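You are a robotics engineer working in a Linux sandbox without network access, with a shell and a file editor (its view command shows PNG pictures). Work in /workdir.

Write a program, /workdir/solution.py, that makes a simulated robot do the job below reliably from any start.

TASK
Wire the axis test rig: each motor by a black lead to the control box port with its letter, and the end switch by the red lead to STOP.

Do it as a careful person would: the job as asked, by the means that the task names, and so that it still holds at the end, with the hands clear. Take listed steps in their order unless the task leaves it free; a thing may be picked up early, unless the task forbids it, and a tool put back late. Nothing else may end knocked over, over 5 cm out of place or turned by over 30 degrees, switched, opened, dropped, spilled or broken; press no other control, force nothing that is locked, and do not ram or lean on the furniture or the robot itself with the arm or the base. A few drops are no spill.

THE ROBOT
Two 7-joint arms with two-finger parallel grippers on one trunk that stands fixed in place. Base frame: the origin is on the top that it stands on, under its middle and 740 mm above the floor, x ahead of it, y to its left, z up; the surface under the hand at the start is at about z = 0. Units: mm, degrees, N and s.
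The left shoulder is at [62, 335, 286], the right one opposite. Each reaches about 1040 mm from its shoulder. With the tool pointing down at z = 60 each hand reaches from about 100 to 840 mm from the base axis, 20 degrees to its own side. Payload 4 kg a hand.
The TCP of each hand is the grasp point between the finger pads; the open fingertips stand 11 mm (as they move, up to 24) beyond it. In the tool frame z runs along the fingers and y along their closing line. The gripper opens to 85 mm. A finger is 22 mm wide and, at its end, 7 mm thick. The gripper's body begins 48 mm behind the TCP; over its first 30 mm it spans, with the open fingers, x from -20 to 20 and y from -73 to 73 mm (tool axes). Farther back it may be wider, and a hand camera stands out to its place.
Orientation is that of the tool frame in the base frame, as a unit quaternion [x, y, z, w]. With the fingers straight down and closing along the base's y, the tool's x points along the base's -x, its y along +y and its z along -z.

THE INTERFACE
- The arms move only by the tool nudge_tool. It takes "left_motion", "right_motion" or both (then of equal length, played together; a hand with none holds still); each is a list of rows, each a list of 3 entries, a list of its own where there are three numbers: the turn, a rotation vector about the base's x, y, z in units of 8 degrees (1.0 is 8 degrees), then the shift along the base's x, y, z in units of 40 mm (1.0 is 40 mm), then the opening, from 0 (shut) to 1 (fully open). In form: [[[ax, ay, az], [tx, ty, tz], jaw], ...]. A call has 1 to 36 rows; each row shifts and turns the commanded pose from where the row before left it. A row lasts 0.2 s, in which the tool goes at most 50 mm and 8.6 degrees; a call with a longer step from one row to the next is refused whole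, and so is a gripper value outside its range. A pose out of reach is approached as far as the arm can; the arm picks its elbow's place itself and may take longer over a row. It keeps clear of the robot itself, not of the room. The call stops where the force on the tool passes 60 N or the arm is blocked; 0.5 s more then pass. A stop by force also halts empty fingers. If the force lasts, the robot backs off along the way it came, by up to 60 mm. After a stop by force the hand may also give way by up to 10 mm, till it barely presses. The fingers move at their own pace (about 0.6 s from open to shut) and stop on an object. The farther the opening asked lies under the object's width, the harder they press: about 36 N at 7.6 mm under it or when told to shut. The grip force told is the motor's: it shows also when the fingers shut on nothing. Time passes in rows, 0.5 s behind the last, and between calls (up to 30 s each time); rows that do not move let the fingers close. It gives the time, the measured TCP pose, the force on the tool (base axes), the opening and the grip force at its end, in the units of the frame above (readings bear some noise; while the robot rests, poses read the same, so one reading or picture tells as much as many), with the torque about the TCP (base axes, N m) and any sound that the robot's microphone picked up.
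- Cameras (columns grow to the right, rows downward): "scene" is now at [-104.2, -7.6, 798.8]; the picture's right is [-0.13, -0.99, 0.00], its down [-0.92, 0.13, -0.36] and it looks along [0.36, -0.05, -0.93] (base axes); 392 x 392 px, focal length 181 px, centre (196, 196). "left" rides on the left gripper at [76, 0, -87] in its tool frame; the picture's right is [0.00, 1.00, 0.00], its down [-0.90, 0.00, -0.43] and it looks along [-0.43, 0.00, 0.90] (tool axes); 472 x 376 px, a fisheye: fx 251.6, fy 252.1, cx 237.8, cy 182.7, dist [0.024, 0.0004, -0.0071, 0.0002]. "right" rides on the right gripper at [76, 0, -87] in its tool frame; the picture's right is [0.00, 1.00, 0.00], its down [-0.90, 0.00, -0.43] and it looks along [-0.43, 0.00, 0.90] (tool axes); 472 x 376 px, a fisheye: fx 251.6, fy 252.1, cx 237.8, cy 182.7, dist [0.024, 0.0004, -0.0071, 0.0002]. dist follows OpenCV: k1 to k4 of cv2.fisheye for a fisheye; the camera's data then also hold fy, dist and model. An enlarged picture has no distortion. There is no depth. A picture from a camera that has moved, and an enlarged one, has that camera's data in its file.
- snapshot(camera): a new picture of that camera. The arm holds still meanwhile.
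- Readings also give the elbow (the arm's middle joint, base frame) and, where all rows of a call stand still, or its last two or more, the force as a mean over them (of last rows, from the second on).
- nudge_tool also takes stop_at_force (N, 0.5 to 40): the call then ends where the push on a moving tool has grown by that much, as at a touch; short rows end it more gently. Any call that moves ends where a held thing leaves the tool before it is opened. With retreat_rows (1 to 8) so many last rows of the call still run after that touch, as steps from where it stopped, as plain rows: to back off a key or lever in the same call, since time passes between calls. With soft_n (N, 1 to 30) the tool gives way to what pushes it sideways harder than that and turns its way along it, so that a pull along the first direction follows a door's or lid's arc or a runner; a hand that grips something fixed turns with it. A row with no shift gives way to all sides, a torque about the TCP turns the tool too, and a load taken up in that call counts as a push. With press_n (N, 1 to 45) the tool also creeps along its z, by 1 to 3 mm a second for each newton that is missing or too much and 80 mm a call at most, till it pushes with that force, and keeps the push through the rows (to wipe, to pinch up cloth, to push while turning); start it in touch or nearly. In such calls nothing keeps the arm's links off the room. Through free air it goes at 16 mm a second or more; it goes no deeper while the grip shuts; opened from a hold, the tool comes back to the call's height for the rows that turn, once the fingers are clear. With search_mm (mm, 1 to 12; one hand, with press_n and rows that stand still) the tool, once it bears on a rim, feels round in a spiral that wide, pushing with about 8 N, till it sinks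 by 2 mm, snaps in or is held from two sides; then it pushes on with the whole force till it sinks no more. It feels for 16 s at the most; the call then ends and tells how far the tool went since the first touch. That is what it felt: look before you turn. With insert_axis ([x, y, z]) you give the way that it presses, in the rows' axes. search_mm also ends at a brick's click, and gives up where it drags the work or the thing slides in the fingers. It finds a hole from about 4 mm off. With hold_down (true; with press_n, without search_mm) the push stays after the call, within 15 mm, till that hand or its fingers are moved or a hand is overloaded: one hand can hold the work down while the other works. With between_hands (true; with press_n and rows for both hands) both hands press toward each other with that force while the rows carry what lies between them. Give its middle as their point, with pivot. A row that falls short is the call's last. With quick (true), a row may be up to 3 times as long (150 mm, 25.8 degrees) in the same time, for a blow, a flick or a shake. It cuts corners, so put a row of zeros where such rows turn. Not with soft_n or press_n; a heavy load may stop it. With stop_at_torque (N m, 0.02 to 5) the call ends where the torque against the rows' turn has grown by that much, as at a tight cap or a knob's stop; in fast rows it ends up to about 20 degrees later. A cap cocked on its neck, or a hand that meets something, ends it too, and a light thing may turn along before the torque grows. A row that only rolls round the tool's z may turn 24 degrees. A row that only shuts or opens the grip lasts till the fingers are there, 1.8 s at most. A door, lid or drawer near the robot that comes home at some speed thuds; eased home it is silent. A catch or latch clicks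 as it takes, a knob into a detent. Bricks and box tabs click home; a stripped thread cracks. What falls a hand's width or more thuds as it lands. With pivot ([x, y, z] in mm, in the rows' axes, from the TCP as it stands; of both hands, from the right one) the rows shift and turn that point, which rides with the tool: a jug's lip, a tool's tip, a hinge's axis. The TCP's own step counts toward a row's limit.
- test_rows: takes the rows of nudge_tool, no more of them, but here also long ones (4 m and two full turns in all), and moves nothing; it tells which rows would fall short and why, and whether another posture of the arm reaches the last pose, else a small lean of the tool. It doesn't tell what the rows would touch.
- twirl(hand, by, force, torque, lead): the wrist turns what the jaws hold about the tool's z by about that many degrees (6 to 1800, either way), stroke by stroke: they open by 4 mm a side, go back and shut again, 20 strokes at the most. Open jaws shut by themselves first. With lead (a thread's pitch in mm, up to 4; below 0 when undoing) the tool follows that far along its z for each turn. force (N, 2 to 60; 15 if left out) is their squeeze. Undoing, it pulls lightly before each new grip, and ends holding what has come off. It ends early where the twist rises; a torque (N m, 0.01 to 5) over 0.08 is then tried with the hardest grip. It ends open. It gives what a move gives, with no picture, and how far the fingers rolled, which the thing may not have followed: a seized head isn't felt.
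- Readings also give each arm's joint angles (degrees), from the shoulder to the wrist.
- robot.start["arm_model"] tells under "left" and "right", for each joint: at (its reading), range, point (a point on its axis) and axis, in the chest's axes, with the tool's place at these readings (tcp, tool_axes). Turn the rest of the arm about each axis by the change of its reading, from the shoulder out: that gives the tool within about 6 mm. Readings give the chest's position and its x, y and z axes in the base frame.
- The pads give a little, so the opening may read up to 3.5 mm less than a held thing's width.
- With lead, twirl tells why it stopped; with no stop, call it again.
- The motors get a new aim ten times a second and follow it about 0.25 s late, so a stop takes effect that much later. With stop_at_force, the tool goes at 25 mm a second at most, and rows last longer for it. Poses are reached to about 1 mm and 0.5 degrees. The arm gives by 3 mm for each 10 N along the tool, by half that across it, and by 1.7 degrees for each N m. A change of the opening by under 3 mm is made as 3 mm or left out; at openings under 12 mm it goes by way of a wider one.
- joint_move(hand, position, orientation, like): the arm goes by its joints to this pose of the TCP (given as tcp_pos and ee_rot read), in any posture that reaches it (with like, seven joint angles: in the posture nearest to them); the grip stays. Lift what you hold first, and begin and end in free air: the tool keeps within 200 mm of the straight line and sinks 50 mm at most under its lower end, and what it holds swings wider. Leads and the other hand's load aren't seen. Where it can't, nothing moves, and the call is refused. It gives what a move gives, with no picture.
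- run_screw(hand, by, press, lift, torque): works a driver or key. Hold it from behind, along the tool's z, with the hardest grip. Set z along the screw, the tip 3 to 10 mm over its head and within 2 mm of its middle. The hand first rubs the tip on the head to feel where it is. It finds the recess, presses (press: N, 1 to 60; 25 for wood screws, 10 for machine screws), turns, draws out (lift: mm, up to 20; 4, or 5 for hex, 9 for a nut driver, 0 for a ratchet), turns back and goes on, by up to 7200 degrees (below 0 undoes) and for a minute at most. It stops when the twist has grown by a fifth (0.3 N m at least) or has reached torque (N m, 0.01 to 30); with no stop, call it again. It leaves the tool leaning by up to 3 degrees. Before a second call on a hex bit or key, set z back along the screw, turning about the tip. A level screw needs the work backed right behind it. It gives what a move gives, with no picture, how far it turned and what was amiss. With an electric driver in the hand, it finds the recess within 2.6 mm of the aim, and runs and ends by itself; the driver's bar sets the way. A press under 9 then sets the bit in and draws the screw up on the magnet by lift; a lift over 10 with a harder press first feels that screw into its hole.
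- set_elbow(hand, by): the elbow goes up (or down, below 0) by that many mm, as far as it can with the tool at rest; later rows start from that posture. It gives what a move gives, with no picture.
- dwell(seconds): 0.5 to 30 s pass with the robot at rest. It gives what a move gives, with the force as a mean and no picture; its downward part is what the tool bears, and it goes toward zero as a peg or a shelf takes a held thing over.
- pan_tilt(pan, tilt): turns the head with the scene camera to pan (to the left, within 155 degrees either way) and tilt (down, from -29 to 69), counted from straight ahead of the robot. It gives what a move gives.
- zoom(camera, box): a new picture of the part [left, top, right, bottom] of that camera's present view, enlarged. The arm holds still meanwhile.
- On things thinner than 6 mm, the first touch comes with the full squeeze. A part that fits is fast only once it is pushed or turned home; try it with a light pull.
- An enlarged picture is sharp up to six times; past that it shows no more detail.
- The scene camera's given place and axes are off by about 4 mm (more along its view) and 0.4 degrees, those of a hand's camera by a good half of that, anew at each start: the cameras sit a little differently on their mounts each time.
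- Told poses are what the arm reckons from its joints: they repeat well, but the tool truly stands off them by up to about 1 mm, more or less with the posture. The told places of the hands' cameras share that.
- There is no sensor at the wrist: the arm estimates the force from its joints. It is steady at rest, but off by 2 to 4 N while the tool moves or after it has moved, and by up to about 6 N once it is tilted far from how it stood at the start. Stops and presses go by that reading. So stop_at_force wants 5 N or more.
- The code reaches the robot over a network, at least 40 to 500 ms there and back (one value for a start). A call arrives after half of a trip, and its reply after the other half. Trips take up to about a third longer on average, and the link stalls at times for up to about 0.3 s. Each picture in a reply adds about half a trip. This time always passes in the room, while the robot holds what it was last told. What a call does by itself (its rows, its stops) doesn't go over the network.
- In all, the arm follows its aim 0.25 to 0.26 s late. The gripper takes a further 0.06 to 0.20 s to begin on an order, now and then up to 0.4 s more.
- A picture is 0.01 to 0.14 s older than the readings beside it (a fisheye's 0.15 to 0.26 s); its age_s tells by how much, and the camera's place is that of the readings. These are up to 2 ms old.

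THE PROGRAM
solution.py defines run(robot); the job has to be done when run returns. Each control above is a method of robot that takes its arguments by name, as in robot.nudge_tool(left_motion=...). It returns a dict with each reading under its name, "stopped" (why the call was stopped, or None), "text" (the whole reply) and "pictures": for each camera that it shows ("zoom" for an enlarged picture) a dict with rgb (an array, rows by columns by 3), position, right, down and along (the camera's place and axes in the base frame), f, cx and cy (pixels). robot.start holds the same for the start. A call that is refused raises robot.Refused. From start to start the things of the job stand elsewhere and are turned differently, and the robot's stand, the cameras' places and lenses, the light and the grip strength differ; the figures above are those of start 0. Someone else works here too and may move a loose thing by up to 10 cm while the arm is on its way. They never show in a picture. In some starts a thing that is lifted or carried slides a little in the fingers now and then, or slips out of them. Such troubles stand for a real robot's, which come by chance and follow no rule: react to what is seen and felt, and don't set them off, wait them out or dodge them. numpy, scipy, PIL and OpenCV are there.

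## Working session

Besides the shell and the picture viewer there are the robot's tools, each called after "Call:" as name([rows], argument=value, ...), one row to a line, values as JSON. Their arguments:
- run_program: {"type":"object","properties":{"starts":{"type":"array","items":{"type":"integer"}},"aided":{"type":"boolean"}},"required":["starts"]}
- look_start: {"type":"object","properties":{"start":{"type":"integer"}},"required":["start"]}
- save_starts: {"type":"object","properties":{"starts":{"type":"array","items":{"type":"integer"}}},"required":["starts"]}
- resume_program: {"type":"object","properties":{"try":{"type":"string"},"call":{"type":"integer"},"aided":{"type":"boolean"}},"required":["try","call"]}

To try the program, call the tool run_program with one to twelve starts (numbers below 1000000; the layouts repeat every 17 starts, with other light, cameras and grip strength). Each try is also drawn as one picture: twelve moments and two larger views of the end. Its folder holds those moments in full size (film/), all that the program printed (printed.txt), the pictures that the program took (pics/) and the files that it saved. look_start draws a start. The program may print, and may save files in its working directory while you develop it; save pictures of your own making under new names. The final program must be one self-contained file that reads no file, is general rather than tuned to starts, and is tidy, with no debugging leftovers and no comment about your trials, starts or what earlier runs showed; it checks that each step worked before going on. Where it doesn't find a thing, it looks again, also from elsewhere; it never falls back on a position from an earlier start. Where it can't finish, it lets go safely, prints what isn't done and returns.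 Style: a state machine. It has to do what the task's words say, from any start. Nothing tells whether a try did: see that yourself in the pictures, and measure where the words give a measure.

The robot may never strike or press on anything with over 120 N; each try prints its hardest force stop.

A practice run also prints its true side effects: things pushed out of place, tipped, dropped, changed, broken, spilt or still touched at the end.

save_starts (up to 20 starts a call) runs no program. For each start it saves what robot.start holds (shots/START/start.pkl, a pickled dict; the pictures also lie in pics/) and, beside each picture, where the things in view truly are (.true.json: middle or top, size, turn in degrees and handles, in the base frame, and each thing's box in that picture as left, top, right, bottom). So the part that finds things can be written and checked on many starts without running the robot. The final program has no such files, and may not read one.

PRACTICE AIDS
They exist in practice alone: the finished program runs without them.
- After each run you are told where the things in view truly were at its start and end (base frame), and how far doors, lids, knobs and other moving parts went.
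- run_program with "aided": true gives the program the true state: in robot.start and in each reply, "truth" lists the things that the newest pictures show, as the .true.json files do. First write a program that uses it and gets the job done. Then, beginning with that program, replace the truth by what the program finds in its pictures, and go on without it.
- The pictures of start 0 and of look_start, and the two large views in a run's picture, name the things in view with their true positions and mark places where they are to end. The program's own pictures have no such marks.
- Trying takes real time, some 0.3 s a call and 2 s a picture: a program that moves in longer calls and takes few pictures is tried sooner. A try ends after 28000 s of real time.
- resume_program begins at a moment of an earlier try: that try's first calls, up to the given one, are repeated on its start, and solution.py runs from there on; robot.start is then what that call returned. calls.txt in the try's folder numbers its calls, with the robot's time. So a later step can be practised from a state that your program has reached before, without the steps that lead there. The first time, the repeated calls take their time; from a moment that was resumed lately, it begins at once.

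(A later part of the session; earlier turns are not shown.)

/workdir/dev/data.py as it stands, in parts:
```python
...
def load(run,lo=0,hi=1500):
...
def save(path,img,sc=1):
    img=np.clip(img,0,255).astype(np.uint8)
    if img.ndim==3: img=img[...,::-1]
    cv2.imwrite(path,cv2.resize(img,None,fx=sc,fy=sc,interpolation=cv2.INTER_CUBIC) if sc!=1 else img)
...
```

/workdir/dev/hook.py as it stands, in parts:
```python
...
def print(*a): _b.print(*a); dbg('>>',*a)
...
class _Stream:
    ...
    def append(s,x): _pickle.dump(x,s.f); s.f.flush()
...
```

Call:
run_program(starts=[204,205,206,207,208,209,210,211,212,213,214], aided=false)

```text
start 204: the program ran to its end; ended at 1689 s after 809 calls; force stops 0; side effects: none; picture: runs/039_start204/film.png
truly, at the start (base frame, mm): black motor lead middle [63.0, -110.0, 11.0]; motor plug middle [75.0, -208.0, 6.0], turned -15.0 degrees; motor plug middle [35.0, -203.0, 6.0], turned 79.0 degrees; black motor lead middle [5.0, -199.0, 14.0]; motor plug middle [-12.0, -295.0, 6.0], turned 2.0 degrees; motor plug middle [-49.0, -279.0, 6.0], turned -73.0 degrees; black motor lead middle [419.0, 231.0, 6.0]; motor plug middle [342.0, 173.0, 6.0], turned 161.0 degrees; motor plug middle [323.0, 209.0, 6.0], turned 161.0 degrees; red switch lead middle [178.0, -171.0, 13.0]; switch plug middle [164.0, -193.0, 6.0], turned 71.0 degrees; switch plug middle [126.0, -181.0, 6.0], turned 27.0 degrees; axis test rig middle [354.0, -158.0, 34.0], turned 101.0 degrees
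truly, at the end (base frame, mm): black motor lead middle [343.0, -168.0, 98.0]; motor plug middle [304.0, -259.0, 67.0], turned -78.0 degrees; motor plug middle [351.0, -49.0, 79.0], turned 102.0 degrees; black motor lead middle [313.0, -246.0, 128.0]; motor plug middle [393.0, -260.0, 79.0], turned -80.0 degrees; motor plug middle [294.0, -200.0, 67.0], turned -78.0 degrees; black motor lead middle [358.0, -176.0, 77.0]; motor plug middle [282.0, -143.0, 67.0], turned 101.0 degrees; motor plug middle [365.0, -120.0, 79.0], turned -79.0 degrees; red switch lead middle [309.0, -111.0, 83.0]; switch plug middle [270.0, -83.0, 67.0], turned 100.0 degrees; switch plug middle [389.0, -187.0, 61.0], turned -78.0 degrees; folded orange t-shirt middle [400.0, 613.0, 31.0], turned 91.0 degrees; folded orange t-shirt middle [395.0, 607.0, 10.0], turned 89.0 degrees; orange t-shirt middle [255.0, 393.0, 30.0], its own corners (two of the hem, then the upper outer ends) [[234.0, 316.0, 2.0], [284.0, 382.0, 5.0], [341.0, 381.0, 1.0], [166.0, 338.0, 1.0]], the middle of its top edge [280.0, 492.0, 9.0], 18% lying open; yellow towel middle [253.0, -606.0, 19.0], its own corners [[196.0, -553.0, 1.0], [156.0, -627.0, 1.0], [375.0, -639.0, 1.0], [322.0, -476.0, 1.0]], 27% lying open
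All leads are wired.

start 205: the program ran to its end; ended at 2719 s after 1240 calls; force stops 0; side effects: none; picture: runs/039_start205/film.png
truly, at the start (base frame, mm): black motor lead middle [49.0, 176.0, 17.0]; motor plug middle [77.0, 83.0, 6.0], turned -123.0 degrees; motor plug middle [38.0, 86.0, 6.0], turned 117.0 degrees; black motor lead middle [-31.0, 189.0, 17.0]; motor plug middle [-9.0, 95.0, 6.0], turned 10.0 degrees; motor plug middle [-49.0, 95.0, 6.0], turned -62.0 degrees; black motor lead middle [475.0, 512.0, 5.0]; motor plug middle [385.0, 477.0, 6.0], turned 145.0 degrees; motor plug middle [377.0, 516.0, 6.0], turned 149.0 degrees; red switch lead middle [173.0, 21.0, 11.0]; switch plug middle [156.0, -6.0, 6.0], turned 68.0 degrees; switch plug middle [118.0, 8.0, 6.0], turned 57.0 degrees; orange t-shirt middle [255.0, 693.0, 30.0], its own corners (two of the hem, then the upper outer ends) [[234.0, 616.0, 2.0], [284.0, 682.0, 5.0], [341.0, 681.0, 1.0], [166.0, 638.0, 1.0]], the middle of its top edge [280.0, 792.0, 9.0], 18% lying open; axis test rig middle [364.0, 182.0, 34.0], turned 112.0 degrees
truly, at the end (base frame, mm): black motor lead middle [406.0, 116.0, 83.0]; motor plug middle [312.0, 128.0, 67.0], turned -68.0 degrees; motor plug middle [420.0, 88.0, 79.0], turned 112.0 degrees; black motor lead middle [349.0, 183.0, 103.0]; motor plug middle [337.0, 288.0, 80.0], turned -68.0 degrees; motor plug middle [335.0, 74.0, 67.0], turned 112.0 degrees; black motor lead middle [334.0, 260.0, 96.0]; motor plug middle [365.0, 223.0, 79.0], turned 113.0 degrees; motor plug middle [289.0, 184.0, 67.0], turned -66.0 degrees; red switch lead middle [341.0, 180.0, 98.0]; switch plug middle [402.0, 160.0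, 61.0], turned -68.0 degrees; switch plug middle [267.0, 240.0, 67.0], turned -68.0 degrees; red fuse middle [272.0, -518.0, 16.0], turned 90.0 degrees; blue fuse middle [272.0, -466.0, 16.0], turned 90.0 degrees; memory stick middle [232.0, -466.0, 28.0], turned 90.0 degrees; grey relay middle [232.0, -518.0, 23.0], turned 90.0 degrees
pick_up: no way for the right arm: it found no way there; nothing moved
pinch: the right arm has no posture for this
pick_up: the fingers closed to 0.0 mm, not on the plug alone
All leads are wired.

start 206: the program ran to its end; ended at 2158 s after 1002 calls; force stops 0; side effects: none; picture: runs/039_start206/film.png
truly, at the start (base frame, mm): black motor lead middle [78.0, -122.0, 21.0]; motor plug middle [77.0, -150.0, 6.0], turned 103.0 degrees; motor plug middle [38.0, -160.0, 6.0], turned -45.0 degrees; black motor lead middle [-61.0, -150.0, 6.0]; black motor lead middle [360.0, 83.0, 4.0]; motor plug middle [273.0, 127.0, 6.0], turned 97.0 degrees; motor plug middle [297.0, 158.0, 6.0], turned 103.0 degrees; red switch lead middle [178.0, -135.0, 13.0]; switch plug middle [187.0, -223.0, 6.0], turned -26.0 degrees; switch plug middle [146.0, -221.0, 6.0], turned -168.0 degrees; axis test rig middle [356.0, -159.0, 34.0], turned 70.0 degrees; yellow towel middle [253.0, -606.0, 19.0], its own corners [[196.0, -553.0, 1.0], [156.0, -627.0, 1.0], [375.0, -639.0, 1.0], [322.0, -476.0, 1.0]], 27% lying open
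truly, at the end (base frame, mm): black motor lead middle [330.0, -191.0, 114.0]; motor plug middle [283.0, -164.0, 67.0], turned 69.0 degrees; motor plug middle [337.0, -266.0, 79.0], turned 68.0 degrees; black motor lead middle [306.0, -119.0, 97.0]; motor plug middle [410.0, -64.0, 79.0], turned -109.0 degrees; motor plug middle [262.0, -220.0, 67.0], turned 71.0 degrees; black motor lead middle [368.0, -110.0, 89.0]; motor plug middle [385.0, -131.0, 79.0], turned -108.0 degrees; motor plug middle [303.0, -108.0, 67.0], turned 69.0 degrees; red switch lead middle [336.0, -144.0, 89.0]; switch plug middle [370.0, -202.0, 61.0], turned 70.0 degrees; switch plug middle [323.0, -51.0, 67.0], turned 69.0 degrees; folded orange t-shirt middle [401.0, 613.0, 31.0], turned 91.0 degrees; folded orange t-shirt middle [395.0, 606.0, 10.0], turned 89.0 degrees; orange t-shirt middle [256.0, 393.0, 30.0], its own corners (two of the hem, then the upper outer ends) [[235.0, 316.0, 2.0], [284.0, 382.0, 5.0], [341.0, 381.0, 1.0], [166.0, 338.0, 1.0]], the middle of its top edge [280.0, 491.0, 9.0], 18% lying open; yellow towel middle [253.0, -606.0, 19.0], its own corners [[196.0, -553.0, 1.0], [156.0, -627.0, 1.0], [375.0, -639.0, 1.0], [322.0, -476.0, 1.0]], 27% lying open
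hand_over: the plug is not to be made out in the fingers
pick_up: no way for the left arm: it found no way there; nothing moved
All leads are wired.

start 207: the program ran to its end; ended at 2264 s after 1056 calls; force stops 0; side effects: none; picture: runs/039_start207/film.png
truly, at the start (base frame, mm): black motor lead middle [466.0, -12.0, 5.0]; motor plug middle [424.0, 77.0, 6.0], turned 172.0 degrees; motor plug middle [463.0, 85.0, 6.0], turned 143.0 degrees; black motor lead middle [503.0, 7.0, 11.0]; motor plug middle [504.0, 106.0, 6.0], turned 124.0 degrees; motor plug middle [542.0, 95.0, 6.0], turned 117.0 degrees; black motor lead middle [6.0, -234.0, 5.0]; motor plug middle [84.0, -201.0, 6.0], turned 80.0 degrees; motor plug middle [101.0, -237.0, 6.0], turned 6.0 degrees; red switch lead middle [347.0, 47.0, 16.0]; switch plug middle [344.0, 131.0, 6.0], turned 177.0 degrees; switch plug middle [384.0, 127.0, 6.0], turned -5.0 degrees; axis test rig middle [196.0, 37.0, 34.0], turned -85.0 degrees
truly, at the end (base frame, mm): black motor lead middle [198.0, -12.0, 90.0]; motor plug middle [268.0, 14.0, 67.0], turned -86.0 degrees; motor plug middle [183.0, 0.0, 79.0], turned 96.0 degrees; black motor lead middle [191.0, 74.0, 97.0]; motor plug middle [262.0, 74.0, 67.0], turned -87.0 degrees; motor plug middle [169.0, 144.0, 79.0], turned -85.0 degrees; black motor lead middle [214.0, 14.0, 93.0]; motor plug middle [191.0, -71.0, 81.0], turned -85.0 degrees; motor plug middle [256.0, 132.0, 67.0], turned 95.0 degrees; red switch lead middle [226.0, -9.0, 85.0]; switch plug middle [166.0, 71.0, 61.0], turned 95.0 degrees; switch plug middle [273.0, -46.0, 67.0], turned -84.0 degrees; orange t-shirt middle [245.0, -493.0, 30.0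], its own corners (two of the hem, then the upper outer ends) [[266.0, -416.0, 2.0], [216.0, -482.0, 5.0], [159.0, -481.0, 1.0], [334.0, -438.0, 1.0]], the middle of its top edge [220.0, -591.0, 9.0], 18% lying open; yellow towel middle [247.0, 506.0, 19.0], its own corners [[304.0, 453.0, 1.0], [344.0, 527.0, 1.0], [125.0, 539.0, 1.0], [177.0, 376.0, 1.0]], 27% lying open; orange terminal plug middle [312.0, 666.0, 18.0], turned -90.0 degrees; memory stick middle [268.0, 666.0, 28.0], turned -90.0 degrees
hand_over: the plug is not to be made out in the fingers
All leads are wired.

start 208: the program ran to its end; ended at 1567 s after 761 calls; force stops 0; side effects: none; picture: runs/039_start208/film.png
truly, at the start (base frame, mm): black motor lead middle [435.0, 142.0, 8.0]; motor plug middle [416.0, 237.0, 6.0], turned 46.0 degrees; motor plug middle [456.0, 237.0, 6.0], turned 23.0 degrees; black motor lead middle [518.0, 123.0, 5.0]; motor plug middle [512.0, 220.0, 6.0], turned 37.0 degrees; motor plug middle [552.0, 215.0, 6.0], turned 41.0 degrees; black motor lead middle [-4.0, -225.0, 10.0]; motor plug middle [79.0, -215.0, 6.0], turned 67.0 degrees; motor plug middle [87.0, -255.0, 6.0], turned -13.0 degrees; red switch lead middle [403.0, 58.0, 9.0]; switch plug middle [355.0, 144.0, 6.0], turned -173.0 degrees; switch plug middle [394.0, 155.0, 6.0], turned 110.0 degrees; axis test rig middle [180.0, 6.0, 34.0], turned -93.0 degrees; orange t-shirt middle [245.0, -443.0, 30.0], its own corners (two of the hem, then the upper outer ends) [[266.0, -366.0, 2.0], [216.0, -432.0, 5.0], [159.0, -431.0, 1.0], [334.0, -388.0, 1.0]], the middle of its top edge [220.0, -541.0, 9.0], 18% lying open
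truly, at the end (base frame, mm): black motor lead middle [188.0, 49.0, 93.0]; motor plug middle [167.0, 114.0, 79.0], turned 89.0 degrees; motor plug middle [248.0, 32.0, 67.0], turned -92.0 degrees; black motor lead middle [205.0, 10.0, 97.0]; motor plug middle [161.0, -30.0, 79.0], turned 86.0 degrees; motor plug middle [246.0, -27.0, 67.0], turned -94.0 degrees; black motor lead middle [214.0, 3.0, 106.0]; motor plug middle [252.0, 92.0, 67.0], turned -95.0 degrees; motor plug middle [157.0, -101.0, 79.0], turned -94.0 degrees; red switch lead middle [232.0, 7.0, 102.0]; switch plug middle [153.0, 43.0, 61.0], turned 87.0 degrees; switch plug middle [244.0, -87.0, 68.0], turned -93.0 degrees; orange t-shirt middle [245.0, -443.0, 30.0], its own corners (two of the hem, then the upper outer ends) [[266.0, -366.0, 2.0], [216.0, -432.0, 5.0], [159.0, -431.0, 1.0], [334.0, -388.0, 1.0]], the middle of its top edge [220.0, -541.0, 9.0], 18% lying open; yellow towel middle [247.0, 556.0, 19.0], its own corners [[304.0, 503.0, 1.0], [344.0, 577.0, 1.0], [125.0, 589.0, 1.0], [177.0, 426.0, 1.0]], 27% lying open; orange terminal plug middle [312.0, 716.0, 18.0], turned -90.0 degrees; memory stick middle [268.0, 716.0, 28.0], turned -90.0 degrees
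All leads are wired.

start 209: the program ran to its end; ended at 1493 s after 772 calls; force stops 0; side effects: none; picture: runs/039_start209/film.png
truly, at the start (base frame, mm): black motor lead middle [437.0, 81.0, 12.0]; motor plug middle [420.0, 176.0, 6.0], turned 41.0 degrees; motor plug middle [460.0, 176.0, 6.0], turned 15.0 degrees; black motor lead middle [577.0, 97.0, 16.0]; motor plug middle [512.0, 170.0, 6.0], turned -142.0 degrees; motor plug middle [548.0, 188.0, 6.0], turned 150.0 degrees; black motor lead middle [20.0, -217.0, 7.0]; motor plug middle [97.0, -171.0, 6.0], turned 86.0 degrees; motor plug middle [115.0, -208.0, 6.0], turned 1.0 degrees; red switch lead middle [396.0, 142.0, 4.0]; switch plug middle [347.0, 227.0, 6.0], turned -167.0 degrees; switch plug middle [385.0, 240.0, 6.0], turned 178.0 degrees; axis test rig middle [189.0, 51.0, 34.0], turned -80.0 degrees; orange t-shirt middle [245.0, -493.0, 30.0], its own corners (two of the hem, then the upper outer ends) [[266.0, -416.0, 2.0], [216.0, -482.0, 5.0], [159.0, -481.0, 1.0], [334.0, -438.0, 1.0]], the middle of its top edge [220.0, -591.0, 9.0], 18% lying open; yellow towel middle [247.0, 506.0, 19.0], its own corners [[304.0, 453.0, 1.0], [344.0, 527.0, 1.0], [125.0, 539.0, 1.0], [177.0, 376.0, 1.0]], 27% lying open
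truly, at the end (base frame, mm): black motor lead middle [222.0, -29.0, 110.0]; motor plug middle [179.0, 12.0, 79.0], turned -78.0 degrees; motor plug middle [261.0, 34.0, 67.0], turned -79.0 degrees; black motor lead middle [178.0, 93.0, 93.0]; motor plug middle [152.0, 153.0, 79.0], turned 100.0 degrees; motor plug middle [250.0, 93.0, 67.0], turned -81.0 degrees; black motor lead middle [223.0, 16.0, 92.0]; motor plug middle [192.0, -59.0, 79.0], turned 101.0 degrees; motor plug middle [240.0, 151.0, 67.0], turned -80.0 degrees; red switch lead middle [214.0, 26.0, 138.0]; switch plug middle [157.0, 80.0, 62.0], turned 100.0 degrees; switch plug middle [272.0, -25.0, 67.0], turned -79.0 degrees; orange t-shirt middle [245.0, -493.0, 30.0], its own corners (two of the hem, then the upper outer ends) [[266.0, -416.0, 2.0], [216.0, -482.0, 5.0], [159.0, -481.0, 1.0], [334.0, -438.0, 1.0]], the middle of its top edge [220.0, -591.0, 9.0], 18% lying open; yellow towel middle [247.0, 506.0, 19.0], its own corners [[304.0, 453.0, 1.0], [344.0, 527.0, 1.0], [125.0, 539.0, 1.0], [177.0, 376.0, 1.0]], 27% lying open; orange terminal plug middle [312.0, 666.0, 18.0], turned -90.0 degrees; memory stick middle [268.0, 666.0, 28.0], turned -90.0 degrees
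hand_over: the plug is not to be made out in the fingers
All leads are wired.

start 210: the program ran to its end; ended at 1776 s after 896 calls; force stops 0; side effects: none; picture: runs/039_start210/film.png
truly, at the start (base frame, mm): black motor lead middle [437.0, 83.0, 7.0]; motor plug middle [417.0, 171.0, 6.0], turned 156.0 degrees; motor plug middle [457.0, 176.0, 6.0], turned 71.0 degrees; black motor lead middle [552.0, -8.0, 4.0]; motor plug middle [497.0, 72.0, 6.0], turned 68.0 degrees; motor plug middle [534.0, 89.0, 6.0], turned 74.0 degrees; black motor lead middle [74.0, -174.0, 3.0]; motor plug middle [166.0, -151.0, 6.0], turned -174.0 degrees; motor plug middle [171.0, -190.0, 6.0], turned 37.0 degrees; red switch lead middle [351.0, 45.0, 8.0]; switch plug middle [342.0, 103.0, 6.0], turned -88.0 degrees; switch plug middle [382.0, 105.0, 6.0], turned 34.0 degrees; axis test rig middle [185.0, 72.0, 34.0], turned -79.0 degrees; yellow towel middle [247.0, 506.0, 19.0], its own corners [[304.0, 453.0, 1.0], [344.0, 527.0, 1.0], [125.0, 539.0, 1.0], [177.0, 376.0, 1.0]], 27% lying open
truly, at the end (base frame, mm): black motor lead middle [183.0, 75.0, 80.0]; motor plug middle [174.0, 34.0, 79.0], turned -78.0 degrees; motor plug middle [257.0, 55.0, 67.0], turned -77.0 degrees; black motor lead middle [208.0, 63.0, 104.0]; motor plug middle [235.0, 173.0, 67.0], turned 101.0 degrees; motor plug middle [187.0, -37.0, 79.0], turned 99.0 degrees; black motor lead middle [172.0, 133.0, 94.0]; motor plug middle [147.0, 175.0, 79.0], turned 102.0 degrees; motor plug middle [245.0, 115.0, 68.0], turned -79.0 degrees; red switch lead middle [218.0, 67.0, 87.0]; switch plug middle [269.0, -4.0, 67.0], turned -78.0 degrees; switch plug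 middle [151.0, 103.0, 61.0], turned -79.0 degrees; orange t-shirt middle [245.0, -493.0, 30.0], its own corners (two of the hem, then the upper outer ends) [[266.0, -416.0, 2.0], [216.0, -482.0, 5.0], [159.0, -481.0, 1.0], [334.0, -438.0, 1.0]], the middle of its top edge [220.0, -591.0, 9.0], 18% lying open; yellow towel middle [247.0, 506.0, 19.0], its own corners [[304.0, 453.0, 1.0], [344.0, 527.0, 1.0], [125.0, 539.0, 1.0], [177.0, 376.0, 1.0]], 27% lying open; orange terminal plug middle [312.0, 666.0, 18.0], turned -90.0 degrees; memory stick middle [268.0, 666.0, 28.0], turned -90.0 degrees
All leads are wired.

start 211: the program ran to its end; ended at 1809 s after 888 calls; force stops 0; side effects: none; picture: runs/039_start211/film.png
truly, at the start (base frame, mm): black motor lead middle [450.0, 257.0, 15.0]; motor plug middle [441.0, 325.0, 6.0], turned -158.0 degrees; motor plug middle [481.0, 328.0, 6.0], turned -60.0 degrees; black motor lead middle [573.0, 120.0, 4.0]; motor plug middle [514.0, 197.0, 6.0], turned 72.0 degrees; motor plug middle [549.0, 216.0, 6.0], turned 80.0 degrees; black motor lead middle [0.0, -119.0, 12.0]; motor plug middle [77.0, -162.0, 6.0], turned 16.0 degrees; motor plug middle [54.0, -196.0, 6.0], turned -90.0 degrees; red switch lead middle [363.0, 201.0, 10.0]; switch plug middle [303.0, 266.0, 6.0], turned -72.0 degrees; switch plug middle [341.0, 279.0, 6.0], turned 110.0 degrees; axis test rig middle [178.0, 52.0, 34.0], turned -83.0 degrees
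truly, at the end (base frame, mm): black motor lead middle [199.0, 55.0, 105.0]; motor plug middle [249.0, 31.0, 67.0], turned 98.0 degrees; motor plug middle [165.0, 15.0, 79.0], turned -81.0 degrees; black motor lead middle [166.0, 102.0, 94.0]; motor plug middle [147.0, 157.0, 79.0], turned 99.0 degrees; motor plug middle [241.0, 91.0, 67.0], turned -82.0 degrees; black motor lead middle [205.0, 54.0, 127.0]; motor plug middle [234.0, 150.0, 67.0], turned 98.0 degrees; motor plug middle [174.0, -57.0, 79.0], turned -83.0 degrees; red switch lead middle [206.0, 45.0, 131.0]; switch plug middle [146.0, 85.0, 61.0], turned 97.0 degrees; switch plug middle [257.0, -28.0, 67.0], turned -81.0 degrees; orange t-shirt middle [245.0, -393.0, 30.0], its own corners (two of the hem, then the upper outer ends) [[266.0, -316.0, 2.0], [216.0, -382.0, 5.0], [159.0, -381.0, 1.0], [334.0, -338.0, 1.0]], the middle of its top edge [220.0, -491.0, 9.0], 18% lying open; yellow towel middle [247.0, 606.0, 19.0], its own corners [[304.0, 553.0, 1.0], [344.0, 627.0, 1.0], [125.0, 639.0, 1.0], [177.0, 476.0, 1.0]], 27% lying open; orange terminal plug middle [312.0, 766.0, 18.0], turned -90.0 degrees; memory stick middle [268.0, 766.0, 28.0], turned -90.0 degrees
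All leads are wired.

start 212: the program ran to its end; ended at 5857 s after 2931 calls; force stops 0; side effects: none; picture: runs/039_start212/film.png
truly, at the start (base frame, mm): black motor lead middle [445.0, 130.0, 12.0]; motor plug middle [420.0, 226.0, 6.0], turned 174.0 degrees; motor plug middle [460.0, 226.0, 6.0], turned 133.0 degrees; black motor lead middle [532.0, 46.0, 14.0]; motor plug middle [494.0, 137.0, 6.0], turned -167.0 degrees; motor plug middle [534.0, 142.0, 6.0], turned 139.0 degrees; black motor lead middle [-15.0, -176.0, 8.0]; motor plug middle [71.0, -208.0, 6.0], turned 138.0 degrees; motor plug middle [51.0, -244.0, 6.0], turned -62.0 degrees; red switch lead middle [336.0, 8.0, 13.0]; switch plug middle [323.0, 106.0, 6.0], turned 176.0 degrees; switch plug middle [363.0, 101.0, 6.0], turned 135.0 degrees; axis test rig middle [192.0, 108.0, 34.0], turned -88.0 degrees; yellow towel middle [247.0, 556.0, 19.0], its own corners [[304.0, 503.0, 1.0], [344.0, 577.0, 1.0], [125.0, 589.0, 1.0], [178.0, 426.0, 1.0]], 27% lying open
truly, at the end (base frame, mm): black motor lead middle [217.0, 47.0, 108.0]; motor plug middle [273.0, 93.0, 67.0], turned -103.0 degrees; motor plug middle [189.0, 104.0, 79.0], turned -99.0 degrees; black motor lead middle [214.0, 184.0, 71.0]; motor plug middle [286.0, 152.0, 67.0], turned -101.0 degrees; motor plug middle [169.0, 202.0, 48.0], turned 41.0 degrees; black motor lead middle [217.0, 200.0, 67.0]; motor plug middle [228.0, 169.0, 26.0], turned -115.0 degrees; motor plug middle [217.0, 244.0, 80.0], turned 79.0 degrees; red switch lead middle [330.0, 12.0, 13.0]; switch plug middle [318.0, 106.0, 6.0], turned 171.0 degrees; switch plug middle [337.0, 107.0, 6.0], turned 147.0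 degrees; orange t-shirt middle [245.0, -443.0, 30.0], its own corners (two of the hem, then the upper outer ends) [[266.0, -366.0, 2.0], [216.0, -432.0, 5.0], [159.0, -431.0, 1.0], [334.0, -388.0, 1.0]], the middle of its top edge [220.0, -542.0, 9.0], 18% lying open; yellow towel middle [247.0, 556.0, 19.0], its own corners [[304.0, 503.0, 1.0], [344.0, 577.0, 1.0], [125.0, 589.0, 1.0], [178.0, 426.0, 1.0]], 27% lying open; orange terminal plug middle [312.0, 716.0, 18.0], turned -90.0 degrees; memory stick middle [268.0, 716.0, 28.0], turned -90.0 degrees
 fingers missed the stray lead
lay_down: the left arm did not arrive (stopped in row 15 (left hand): the held thing left the tool; the commanded pose is now the measured one)
pick_up: the left arm did not arrive (stopped in row 9 (left hand): the force on the tool changed by as much as was asked; the commanded pose now lies on the row's line, as far along as the tool got)
lay_down: the left arm did not arrive (stopped in row 3 (left hand): the force on the tool changed by as much as was asked; the commanded pose now lies on the row's line, as far along as the tool got)
lay_down: the left arm did not arrive (stopped in row 30 (left hand): the force on the tool changed by as much as was asked; the commanded pose now lies on the row's line, as far along as the tool got)
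lay_down: the left arm did not arrive (stopped in row 5 (left hand): the force on the tool changed by as much as was asked; the commanded pose now lies on the row's line, as far along as the tool got)
inspect: a plug has come out of its socket
pick_up: the right arm did not arrive (stopped in row 1 (right hand): the held thing left the tool; the commanded pose is now the measured one)
pick_up: the fingers came down on something
measure: the plug's outline is unclear
measure: the plug's outline is unclear
measure: there is no plug where one was seen
hand_over: the plug has slid too far in the fingers
pick_up: the fingers came down on something
pick_up: the fingers came down on something
fetch: the fingers missed the stray lead
pick_up: the fingers closed to 0.0 mm, not on the plug alone
fetch: the fingers missed the stray lead
pick_up: the fingers closed to 2.9 mm, not on the plug alone
measure: there is no plug where one was seen
fetch: the fingers missed the stray lead
measure: there is no plug where one was seen
fetch: the fingers missed the stray lead
fetch: the fingers missed the stray lead
measure: there is no plug where one was seen
lay_down: the left arm did not arrive (stopped in row 6 (left hand): the force on the tool changed by as much as was asked; the commanded pose now lies on the row's line, as far along as the tool got)
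lay_down: the left arm did not arrive (stopped in row 2 (left hand): the held thing left the tool; the commanded pose is now the measured one)
fetch: the fingers missed the stray lead
fetch: the fingers missed the stray lead
fetch: what the fingers have grabbed does not come up
fetch: the fingers missed the stray lead
Not done: 4 plugs are not in their sockets.

start 213: the program ran to its end; ended at 2111 s after 966 calls; force stops 0; side effects: none; picture: runs/039_start213/film.png
truly, at the start (base frame, mm): black motor lead middle [96.0, -166.0, 12.0]; motor plug middle [78.0, -221.0, 6.0], turned 74.0 degrees; motor plug middle [39.0, -212.0, 6.0], turned 169.0 degrees; black motor lead middle [-27.0, -183.0, 16.0]; motor plug middle [-2.0, -261.0, 6.0], turned 92.0 degrees; black motor lead middle [309.0, 166.0, 15.0]; motor plug middle [228.0, 121.0, 6.0], turned 151.0 degrees; motor plug middle [211.0, 157.0, 6.0], turned 122.0 degrees; red switch lead middle [165.0, -211.0, 17.0]; switch plug middle [162.0, -260.0, 6.0], turned -14.0 degrees; switch plug middle [122.0, -254.0, 6.0], turned -145.0 degrees; axis test rig middle [345.0, -158.0, 34.0], turned 119.0 degrees; yellow towel middle [253.0, -606.0, 19.0], its own corners [[196.0, -553.0, 1.0], [156.0, -627.0, 1.0], [375.0, -639.0, 1.0], [322.0, -476.0, 1.0]], 27% lying open
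truly, at the end (base frame, mm): black motor lead middle [369.0, -218.0, 78.0]; motor plug middle [413.0, -245.0, 79.0], turned 119.0 degrees; motor plug middle [300.0, -217.0, 67.0], turned -60.0 degrees; black motor lead middle [328.0, -170.0, 99.0]; motor plug middle [329.0, -269.0, 67.0], turned -60.0 degrees; motor plug middle [310.0, -55.0, 79.0], turned 119.0 degrees; black motor lead middle [339.0, -145.0, 68.0]; motor plug middle [272.0, -164.0, 67.0], turned 117.0 degrees; motor plug middle [345.0, -118.0, 79.0], turned -60.0 degrees; red switch lead middle [308.0, -121.0, 99.0]; switch plug middle [243.0, -112.0, 67.0], turned 117.0 degrees; switch plug middle [387.0, -177.0, 61.0], turned 120.0 degrees; folded orange t-shirt middle [401.0, 613.0, 31.0], turned 91.0 degrees; folded orange t-shirt middle [395.0, 606.0, 10.0], turned 89.0 degrees; orange t-shirt middle [256.0, 393.0, 30.0], its own corners (two of the hem, then the upper outer ends) [[235.0, 316.0, 2.0], [284.0, 382.0, 5.0], [341.0, 381.0, 1.0], [166.0, 338.0, 1.0]], the middle of its top edge [280.0, 491.0, 9.0], 18% lying open; yellow towel middle [253.0, -606.0, 19.0], its own corners [[196.0, -553.0, 1.0], [156.0, -627.0, 1.0], [375.0, -639.0, 1.0], [322.0, -476.0, 1.0]], 27% lying open
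All leads are wired.

start 214: the program ran to its end; ended at 1725 s after 837 calls; force stops 0; side effects: none; picture: runs/039_start214/film.png
truly, at the start (base frame, mm): black motor lead middle [385.0, 130.0, 6.0]; motor plug middle [370.0, 226.0, 6.0], turned 68.0 degrees; motor plug middle [410.0, 226.0, 6.0], turned 46.0 degrees; black motor lead middle [437.0, 176.0, 5.0]; motor plug middle [443.0, 274.0, 6.0], turned -10.0 degrees; motor plug middle [481.0, 263.0, 6.0], turned 51.0 degrees; black motor lead middle [42.0, -194.0, 8.0]; motor plug middle [131.0, -210.0, 6.0], turned 49.0 degrees; motor plug middle [121.0, -249.0, 6.0], turned -34.0 degrees; red switch lead middle [321.0, 157.0, 5.0]; switch plug middle [288.0, 248.0, 6.0], turned 50.0 degrees; switch plug middle [327.0, 255.0, 6.0], turned 50.0 degrees; axis test rig middle [172.0, 19.0, 34.0], turned -87.0 degrees
truly, at the end (base frame, mm): black motor lead middle [171.0, 72.0, 105.0]; motor plug middle [149.0, 126.0, 79.0], turned 95.0 degrees; motor plug middle [237.0, 54.0, 68.0], turned -87.0 degrees; black motor lead middle [191.0, -58.0, 93.0]; motor plug middle [156.0, -18.0, 79.0], turned 95.0 degrees; motor plug middle [241.0, -7.0, 67.0], turned -87.0 degrees; black motor lead middle [190.0, 8.0, 93.0]; motor plug middle [160.0, -90.0, 79.0], turned 91.0 degrees; motor plug middle [235.0, 113.0, 67.0], turned 91.0 degrees; red switch lead middle [189.0, -3.0, 134.0]; switch plug middle [143.0, 53.0, 61.0], turned -87.0 degrees; switch plug middle [245.0, -67.0, 67.0], turned 95.0 degrees; orange t-shirt middle [195.0, -443.0, 30.0], its own corners (two of the hem, then the upper outer ends) [[216.0, -366.0, 2.0], [166.0, -432.0, 5.0], [109.0, -431.0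, 1.0], [284.0, -388.0, 1.0]], the middle of its top edge [170.0, -541.0, 9.0], 18% lying open; yellow towel middle [197.0, 556.0, 19.0], its own corners [[254.0, 503.0, 1.0], [294.0, 577.0, 1.0], [75.0, 589.0, 1.0], [127.0, 426.0, 1.0]], 27% lying open; orange terminal plug middle [262.0, 716.0, 18.0], turned -90.0 degrees; black terminal plug middle [304.0, 742.0, 18.0], turned -90.0 degrees
All leads are wired.
```

```bash
cd /workdir && cp solution.py dev/solution_039.py && cat runs/039_start212/printed.txt | cut -c1-200 && ls runs/039_start212 runs/039_start212/film && ls runs/039_start212/pics | wc -l && head -5 runs/039_start212/calls.txt | cut -c1-300
```

```text
pick_up: the left arm did not arrive (stopped in row 2 (left hand): the held thing left the tool; the commanded pose is now the measured one)
present: the hands can't meet
release: the right hand is caught in a cord
recover: the right hand is caught in a cord
inspect: a plug has come out of its socket
measure: there is no plug where one was seen
pick_up: the fingers came down on something
pick_up: the fingers closed to 0.0 mm, not on the plug alone
hand_over: the plug is not to be made out in the fingers
measure: there is no plug where one was seen
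fetch: the fingers missed the stray lead
lay_down: the left arm did not arrive (stopped in row 15 (left hand): the held thing left the tool; the commanded pose is now the measured one)
pick_up: the left arm did not arrive (stopped in row 9 (left hand): the force on the tool changed by as much as was asked; the commanded pose now lies on the row's line, as far along as the tool got)
lay_down: the left arm did not arrive (stopped in row 3 (left hand): the force on the tool changed by as much as was asked; the commanded pose now lies on the row's line, as far along as the tool got)
lay_down: the left arm did not arrive (stopped in row 30 (left hand): the force on the tool changed by as much as was asked; the commanded pose now lies on the row's line, as far along as the tool got
lay_down: the left arm did not arrive (stopped in row 5 (left hand): the force on the tool changed by as much as was asked; the commanded pose now lies on the row's line, as far along as the tool got)
inspect: a plug has come out of its socket
pick_up: the right arm did not arrive (stopped in row 1 (right hand): the held thing left the tool; the commanded pose is now the measured one)
pick_up: the fingers came down on something
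measure: the plug's outline is unclear
measure: the plug's outline is unclear
measure: there is no plug where one was seen
hand_over: the plug has slid too far in the fingers
pick_up: the fingers came down on something
pick_up: the fingers came down on something
fetch: the fingers missed the stray lead
pick_up: the fingers closed to 0.0 mm, not on the plug alone
fetch: the fingers missed the stray lead
pick_up: the fingers closed to 2.9 mm, not on the plug alone
measure: there is no plug where one was seen
fetch: the fingers missed the stray lead
measure: there is no plug where one was seen
fetch: the fingers missed the stray lead
fetch: the fingers missed the stray lead
measure: there is no plug where one was seen
lay_down: the left arm did not arrive (stopped in row 6 (left hand): the force on the tool changed by as much as was asked; the commanded pose now lies on the row's line, as far along as the tool got)
lay_down: the left arm did not arrive (stopped in row 2 (left hand): the held thing left the tool; the commanded pose is now the measured one)
fetch: the fingers missed the stray lead
fetch: the fingers missed the stray lead
fetch: what the fingers have grabbed does not come up
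fetch: the fingers missed the stray lead
Not done: 4 plugs are not in their sockets.
runs/039_start212:
calls.txt
film
film.png
pics
printed.txt
solution.py

runs/039_start212/film:
00_0s.png
01_84s.png
02_288s.png
03_566s.png
04_997s.png
05_1380s.png
06_2112s.png
07_2906s.png
08_3579s.png
09_4175s.png
10_5131s.png
11_5857s.png
1484
1 0.2 s test_rows
2 1.7 s nudge_tool
3 6.4 s joint_move
4 6.6 s test_rows
5 10.5 s nudge_tool
```

View /workdir/runs/039_start212/film.png

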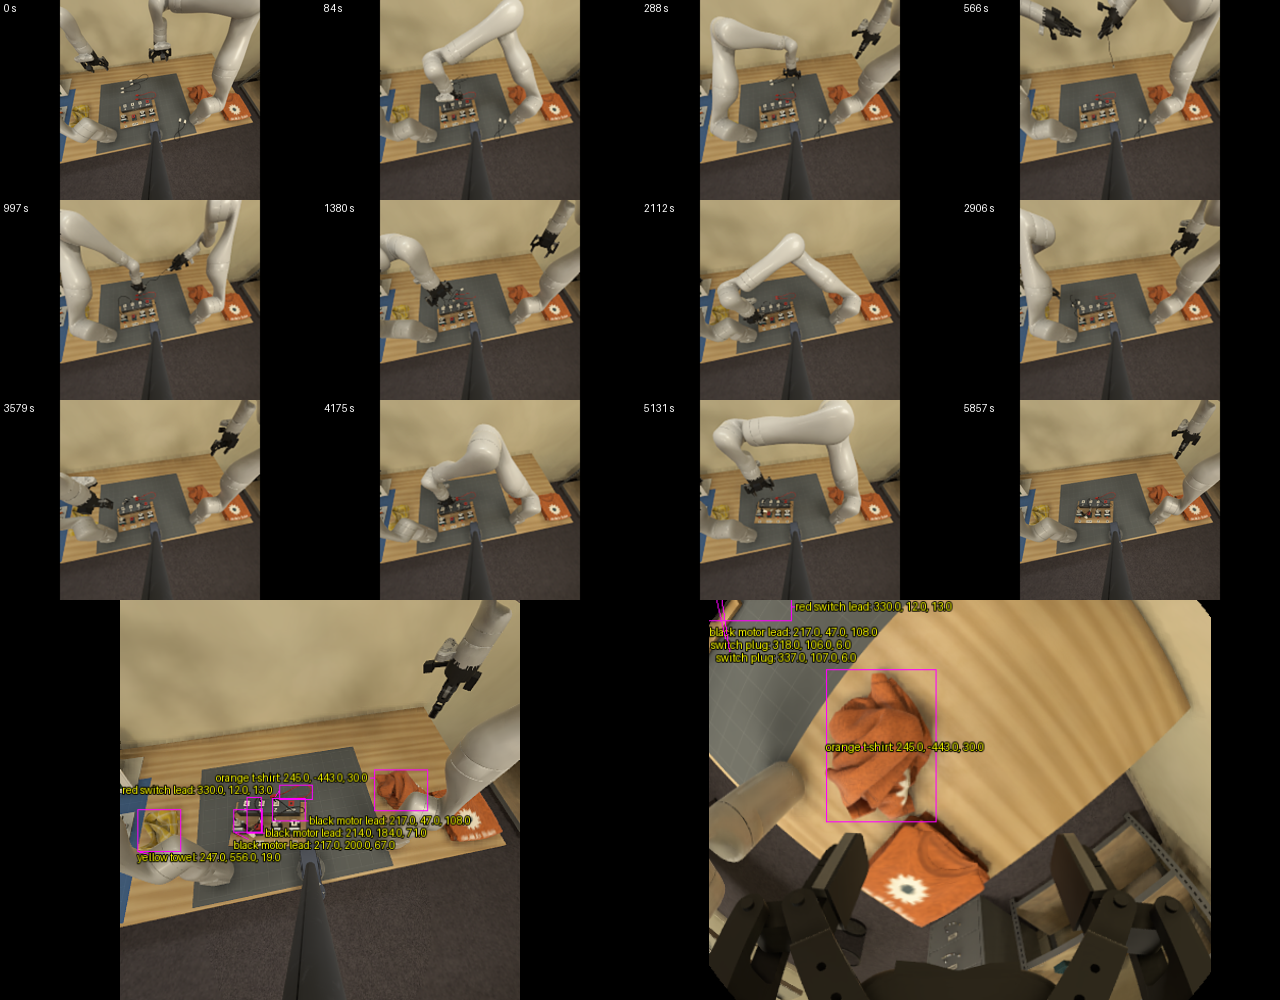

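```bash
cd /workdir && ls runs/039_start207/pics | head -30; ls runs/039_start207/pics | tail -30; cat runs/039_start207/pics/$(ls runs/039_start207/pics | grep json | sed -n 20p); wc -l runs/039_start207/calls.txt; cat dev/st.sh dev/probe.sh; cat dev/mkstate.py
```

```text
000_left.json
000_left.png
000_right.json
000_right.png
000_scene.json
000_scene.png
007_zoom.json
007_zoom.png
008_zoom.json
008_zoom.png
009_zoom.json
009_zoom.png
010_zoom.json
010_zoom.png
011_zoom.json
011_zoom.png
012_zoom.json
012_zoom.png
013_zoom.json
013_zoom.png
018_zoom.json
018_zoom.png
023_zoom.json
023_zoom.png
031_zoom.json
031_zoom.png
036_zoom.json
036_zoom.png
046_zoom.json
046_zoom.png
944_zoom.json
944_zoom.png
955_zoom.json
955_zoom.png
958_zoom.json
958_zoom.png
964_zoom.json
964_zoom.png
965_zoom.json
965_zoom.png
973_zoom.json
973_zoom.png
974_zoom.json
974_zoom.png
982_zoom.json
982_zoom.png
983_zoom.json
983_zoom.png
984_zoom.json
984_zoom.png
985_zoom.json
985_zoom.png
986_zoom.json
986_zoom.png
987_zoom.json
987_zoom.png
991_zoom.json
991_zoom.png
992_zoom.json
992_zoom.png
{"position": [-104.0, -18.8, 800.9], "right": [-0.3171, -0.9484, 0.0], "down": [-0.8708, 0.2911, -0.3962], "along": [0.3757, -0.1256, -0.9182], "f": 632.2, "cx": 253.7, "cy": 9.6, "age_s": 0.016}1056 runs/039_start207/calls.txt
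#!/bin/bash
# states of a run with call numbers
awk '/^  #/{n=substr($1,2)} /^STATE/{printf "%s:%s ",n,$2} /^>>/{printf "[%s] ",substr($0,4,60)} END{print ""}' /workdir/runs/$1/debug.txt | sed 's/hand_over/ho/g; s/survey/sv/g; s/[0-9]*:choose //g; s/[0-9]*:recover //g; s/aim_plug/aim/g; s/measure/me/g; s/pick_up/pu/g; s/present/pr/g; s/insert/in/g; s/release/rel/g'
#!/bin/bash
# probe.sh run file : build a solution for resume_program that runs the given snippet with job ready
cd /workdir
python - "$1" "$2" <<'P'
import pickle,sys,glob
start=pickle.load(open(f'runs/{sys.argv[1]}/log.pkl','rb')); start=start[0] if isinstance(start,tuple) else start
lens={c:{k:(v if k!='rgb' else None) for k,v in p.items() if k in('position','right','down','along','f','cx','cy','model','dist','rgb')} for c,p in start['pictures'].items()}
lens={c:{k:(list(map(float,v)) if hasattr(v,'__len__') and not isinstance(v,str) else v) for k,v in p.items()} for c,p in lens.items()}
src=''.join(open(f).read() for f in sorted(glob.glob('src/*.py')))
src+=f'''
_ARM={start['arm_model']!r}
_LENS={lens!r}
def run(robot):
    robot.start['arm_model']=_ARM
    for c in _LENS: _LENS[c]['rgb']=np.zeros((392,392,3) if c=='scene' else (376,472,3))
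    robot.start['pictures']=_LENS
    job=Job(robot); mover=job.mover; eyes=job.eyes
    for h in HANDS: mover.jaw[h]=min(1,mover.width(h)/85) if mover.now[h+'_gripper_force']<10 else 0
    probe(job,mover,eyes)
'''+open(sys.argv[2]).read()+open('dev/hook.py').read()
open('solution.py','w').write(src)
P
# mkstate.py run n : the job's knowledge at call n, for a probe
exec(open('/workdir/dev/data.py').read())
run,n=sys.argv[1],int(sys.argv[2])
start,pics,fixes,rig,ok=calibrated(run)
P0=first_round(pics); pairs=rig.pairs(P0); S=rig.ports+rig.parts
filled=filled_at(run,n,S); m,_=mover_at(run,n)
print(filled,m.now['time'])
pickle.dump(dict(pose=rig.pose,sockets=[(s.colour,s.spot,f) for s,f in zip(S,filled)],pairs=[(S.index(a),S.index(b)) for a,b in pairs],fixes=fixes,
  bare=[slim(p) for p in P0]),open('/workdir/dev/state.pkl','wb'))
```

```bash
cd /workdir && cat > dev/verify39.py <<'EOF'
import numpy as np, json, glob, cv2
from PIL import Image
D={
204:((354,-158,101),[((304,-259,67),(351,-49,79)),((393,-260,79),(294,-200,67)),((282,-143,67),(365,-120,79)),((270,-83,67),(389,-187,61))]),
205:((364,182,112),[((312,128,67),(420,88,79)),((337,288,80),(335,74,67)),((365,223,79),(289,184,67)),((402,160,61),(267,240,67))]),
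206:((356,-159,70),[((283,-164,67),(337,-266,79)),((410,-64,79),(262,-220,67)),((385,-131,79),(303,-108,67)),((370,-202,61),(323,-51,67))]),
207:((196,37,-85),[((268,14,67),(183,0,79)),((262,74,67),(169,144,79)),((191,-71,81),(256,132,67)),((166,71,61),(273,-46,67))]),
208:((180,6,-93),[((167,114,79),(248,32,67)),((161,-30,79),(246,-27,67)),((252,92,67),(157,-101,79)),((153,43,61),(244,-87,68))]),
209:((189,51,-80),[((179,12,79),(261,34,67)),((152,153,79),(250,93,67)),((192,-59,79),(240,151,67)),((157,80,62),(272,-25,67))]),
210:((185,72,-79),[((174,34,79),(257,55,67)),((235,173,67),(187,-37,79)),((147,175,79),(245,115,68)),((269,-4,67),(151,103,61))]),
211:((178,52,-83),[((249,31,67),(165,15,79)),((147,157,79),(241,91,67)),((234,150,67),(174,-57,79)),((146,85,61),(257,-28,67))]),
213:((345,-158,119),[((413,-245,79),(300,-217,67)),((329,-269,67),(310,-55,79)),((272,-164,67),(345,-118,79)),((243,-112,67),(387,-177,61))]),
214:((172,19,-87),[((149,126,79),(237,54,68)),((156,-18,79),(241,-7,67)),((160,-90,79),(235,113,67)),((143,53,61),(245,-67,67))])}
tiles=[]
for s,((x,y,a),leads) in D.items():
    c,n=np.cos(np.radians(a)),np.sin(np.radians(a)); R=np.array([[c,-n,0],[n,c,0],[0,0,1]]); o=np.array([x,y,0])
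    print(s,[sorted([tuple(((np.array(p)-o)@R).round().astype(int).tolist()) for p in l],key=lambda p:-p[1]) for l in leads])
    fs=sorted(glob.glob(f'runs/039_start{s}/pics/*_zoom.json'),key=lambda f:int(f.split('/')[-1].split('_')[0]))[:16]
    best=None
    for f in fs:
        j=json.load(open(f)); d=np.array(j['position'])-o-[0,0,50]; l=d@R
        w=-np.linalg.norm(l-[0,-130,200])
        if best is None or w>best[0]: best=(w,f,j)
    _,f,j=best; im=np.array(Image.open(f[:-4]+'png').convert('RGB'))
    rows=[]
    for (y0,y1,z) in ((85,25,56),(-65,-100,12)):
        X,Y=np.meshgrid(np.arange(-150,150,.6),np.arange(y0,y1,-.6)); P=np.stack([X,Y,0*X+z],-1)@R.T+o-j['position']
        u=j['f']*(P@j['right'])/(P@j['along'])+j['cx']; v=j['f']*(P@j['down'])/(P@j['along'])+j['cy']
        rows.append(cv2.remap(im,np.float32(u),np.float32(v),cv2.INTER_CUBIC))
    t=np.concatenate(rows); cv2.putText(t,str(s),(2,16),0,.6,(255,255,0),2); tiles.append(t)
Image.fromarray(np.concatenate([np.concatenate(tiles[k:k+2],1) for k in range(0,10,2)])).save('dev/a.png')
EOF
python dev/verify39.py
```

```text
204 [[(-90, 68, 67), (108, -18, 79)], [(-30, 67, 67), (-108, -19, 79)], [(28, 68, 67), (35, -18, 79)], [(90, 68, 67), (-35, -29, 61)]]
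205 [[(-31, 68, 67), (-108, -17, 79)], [(-89, 67, 67), (108, -15, 80)], [(30, 69, 67), (38, -16, 79)], [(90, 68, 67), (-35, -27, 61)]]
206 [[(-30, 67, 67), (-107, -19, 79)], [(-89, 67, 67), (108, -18, 79)], [(30, 67, 67), (36, -18, 79)], [(90, 68, 67), (-36, -28, 61)]]
207 [[(29, 70, 67), (36, -16, 79)], [(-31, 69, 67), (-109, -18, 79)], [(-89, 68, 67), (107, -14, 81)], [(89, 69, 67), (-36, -27, 61)]]
208 [[(-30, 67, 67), (-107, -19, 79)], [(30, 68, 67), (37, -17, 79)], [(-90, 67, 67), (108, -17, 79)], [(90, 69, 68), (-36, -29, 61)]]
209 [[(29, 68, 67), (37, -17, 79)], [(-31, 67, 67), (-107, -19, 79)], [(-90, 68, 67), (109, -16, 79)], [(89, 69, 67), (-34, -26, 62)]]
210 [[(30, 67, 67), (35, -18, 79)], [(-90, 68, 67), (107, -19, 79)], [(-31, 67, 68), (-108, -18, 79)], [(91, 68, 67), (-37, -27, 61)]]
211 [[(29, 68, 67), (35, -17, 79)], [(-31, 67, 67), (-108, -18, 79)], [(-90, 68, 67), (108, -17, 79)], [(89, 69, 67), (-37, -28, 61)]]
213 [[(-30, 68, 67), (-109, -17, 79)], [(-89, 68, 67), (107, -19, 79)], [(30, 67, 67), (35, -19, 79)], [(90, 67, 67), (-37, -28, 61)]]
214 [[(-32, 67, 68), (-108, -17, 79)], [(30, 68, 67), (36, -18, 79)], [(-91, 68, 67), (108, -18, 79)], [(90, 68, 67), (-35, -27, 61)]]
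```

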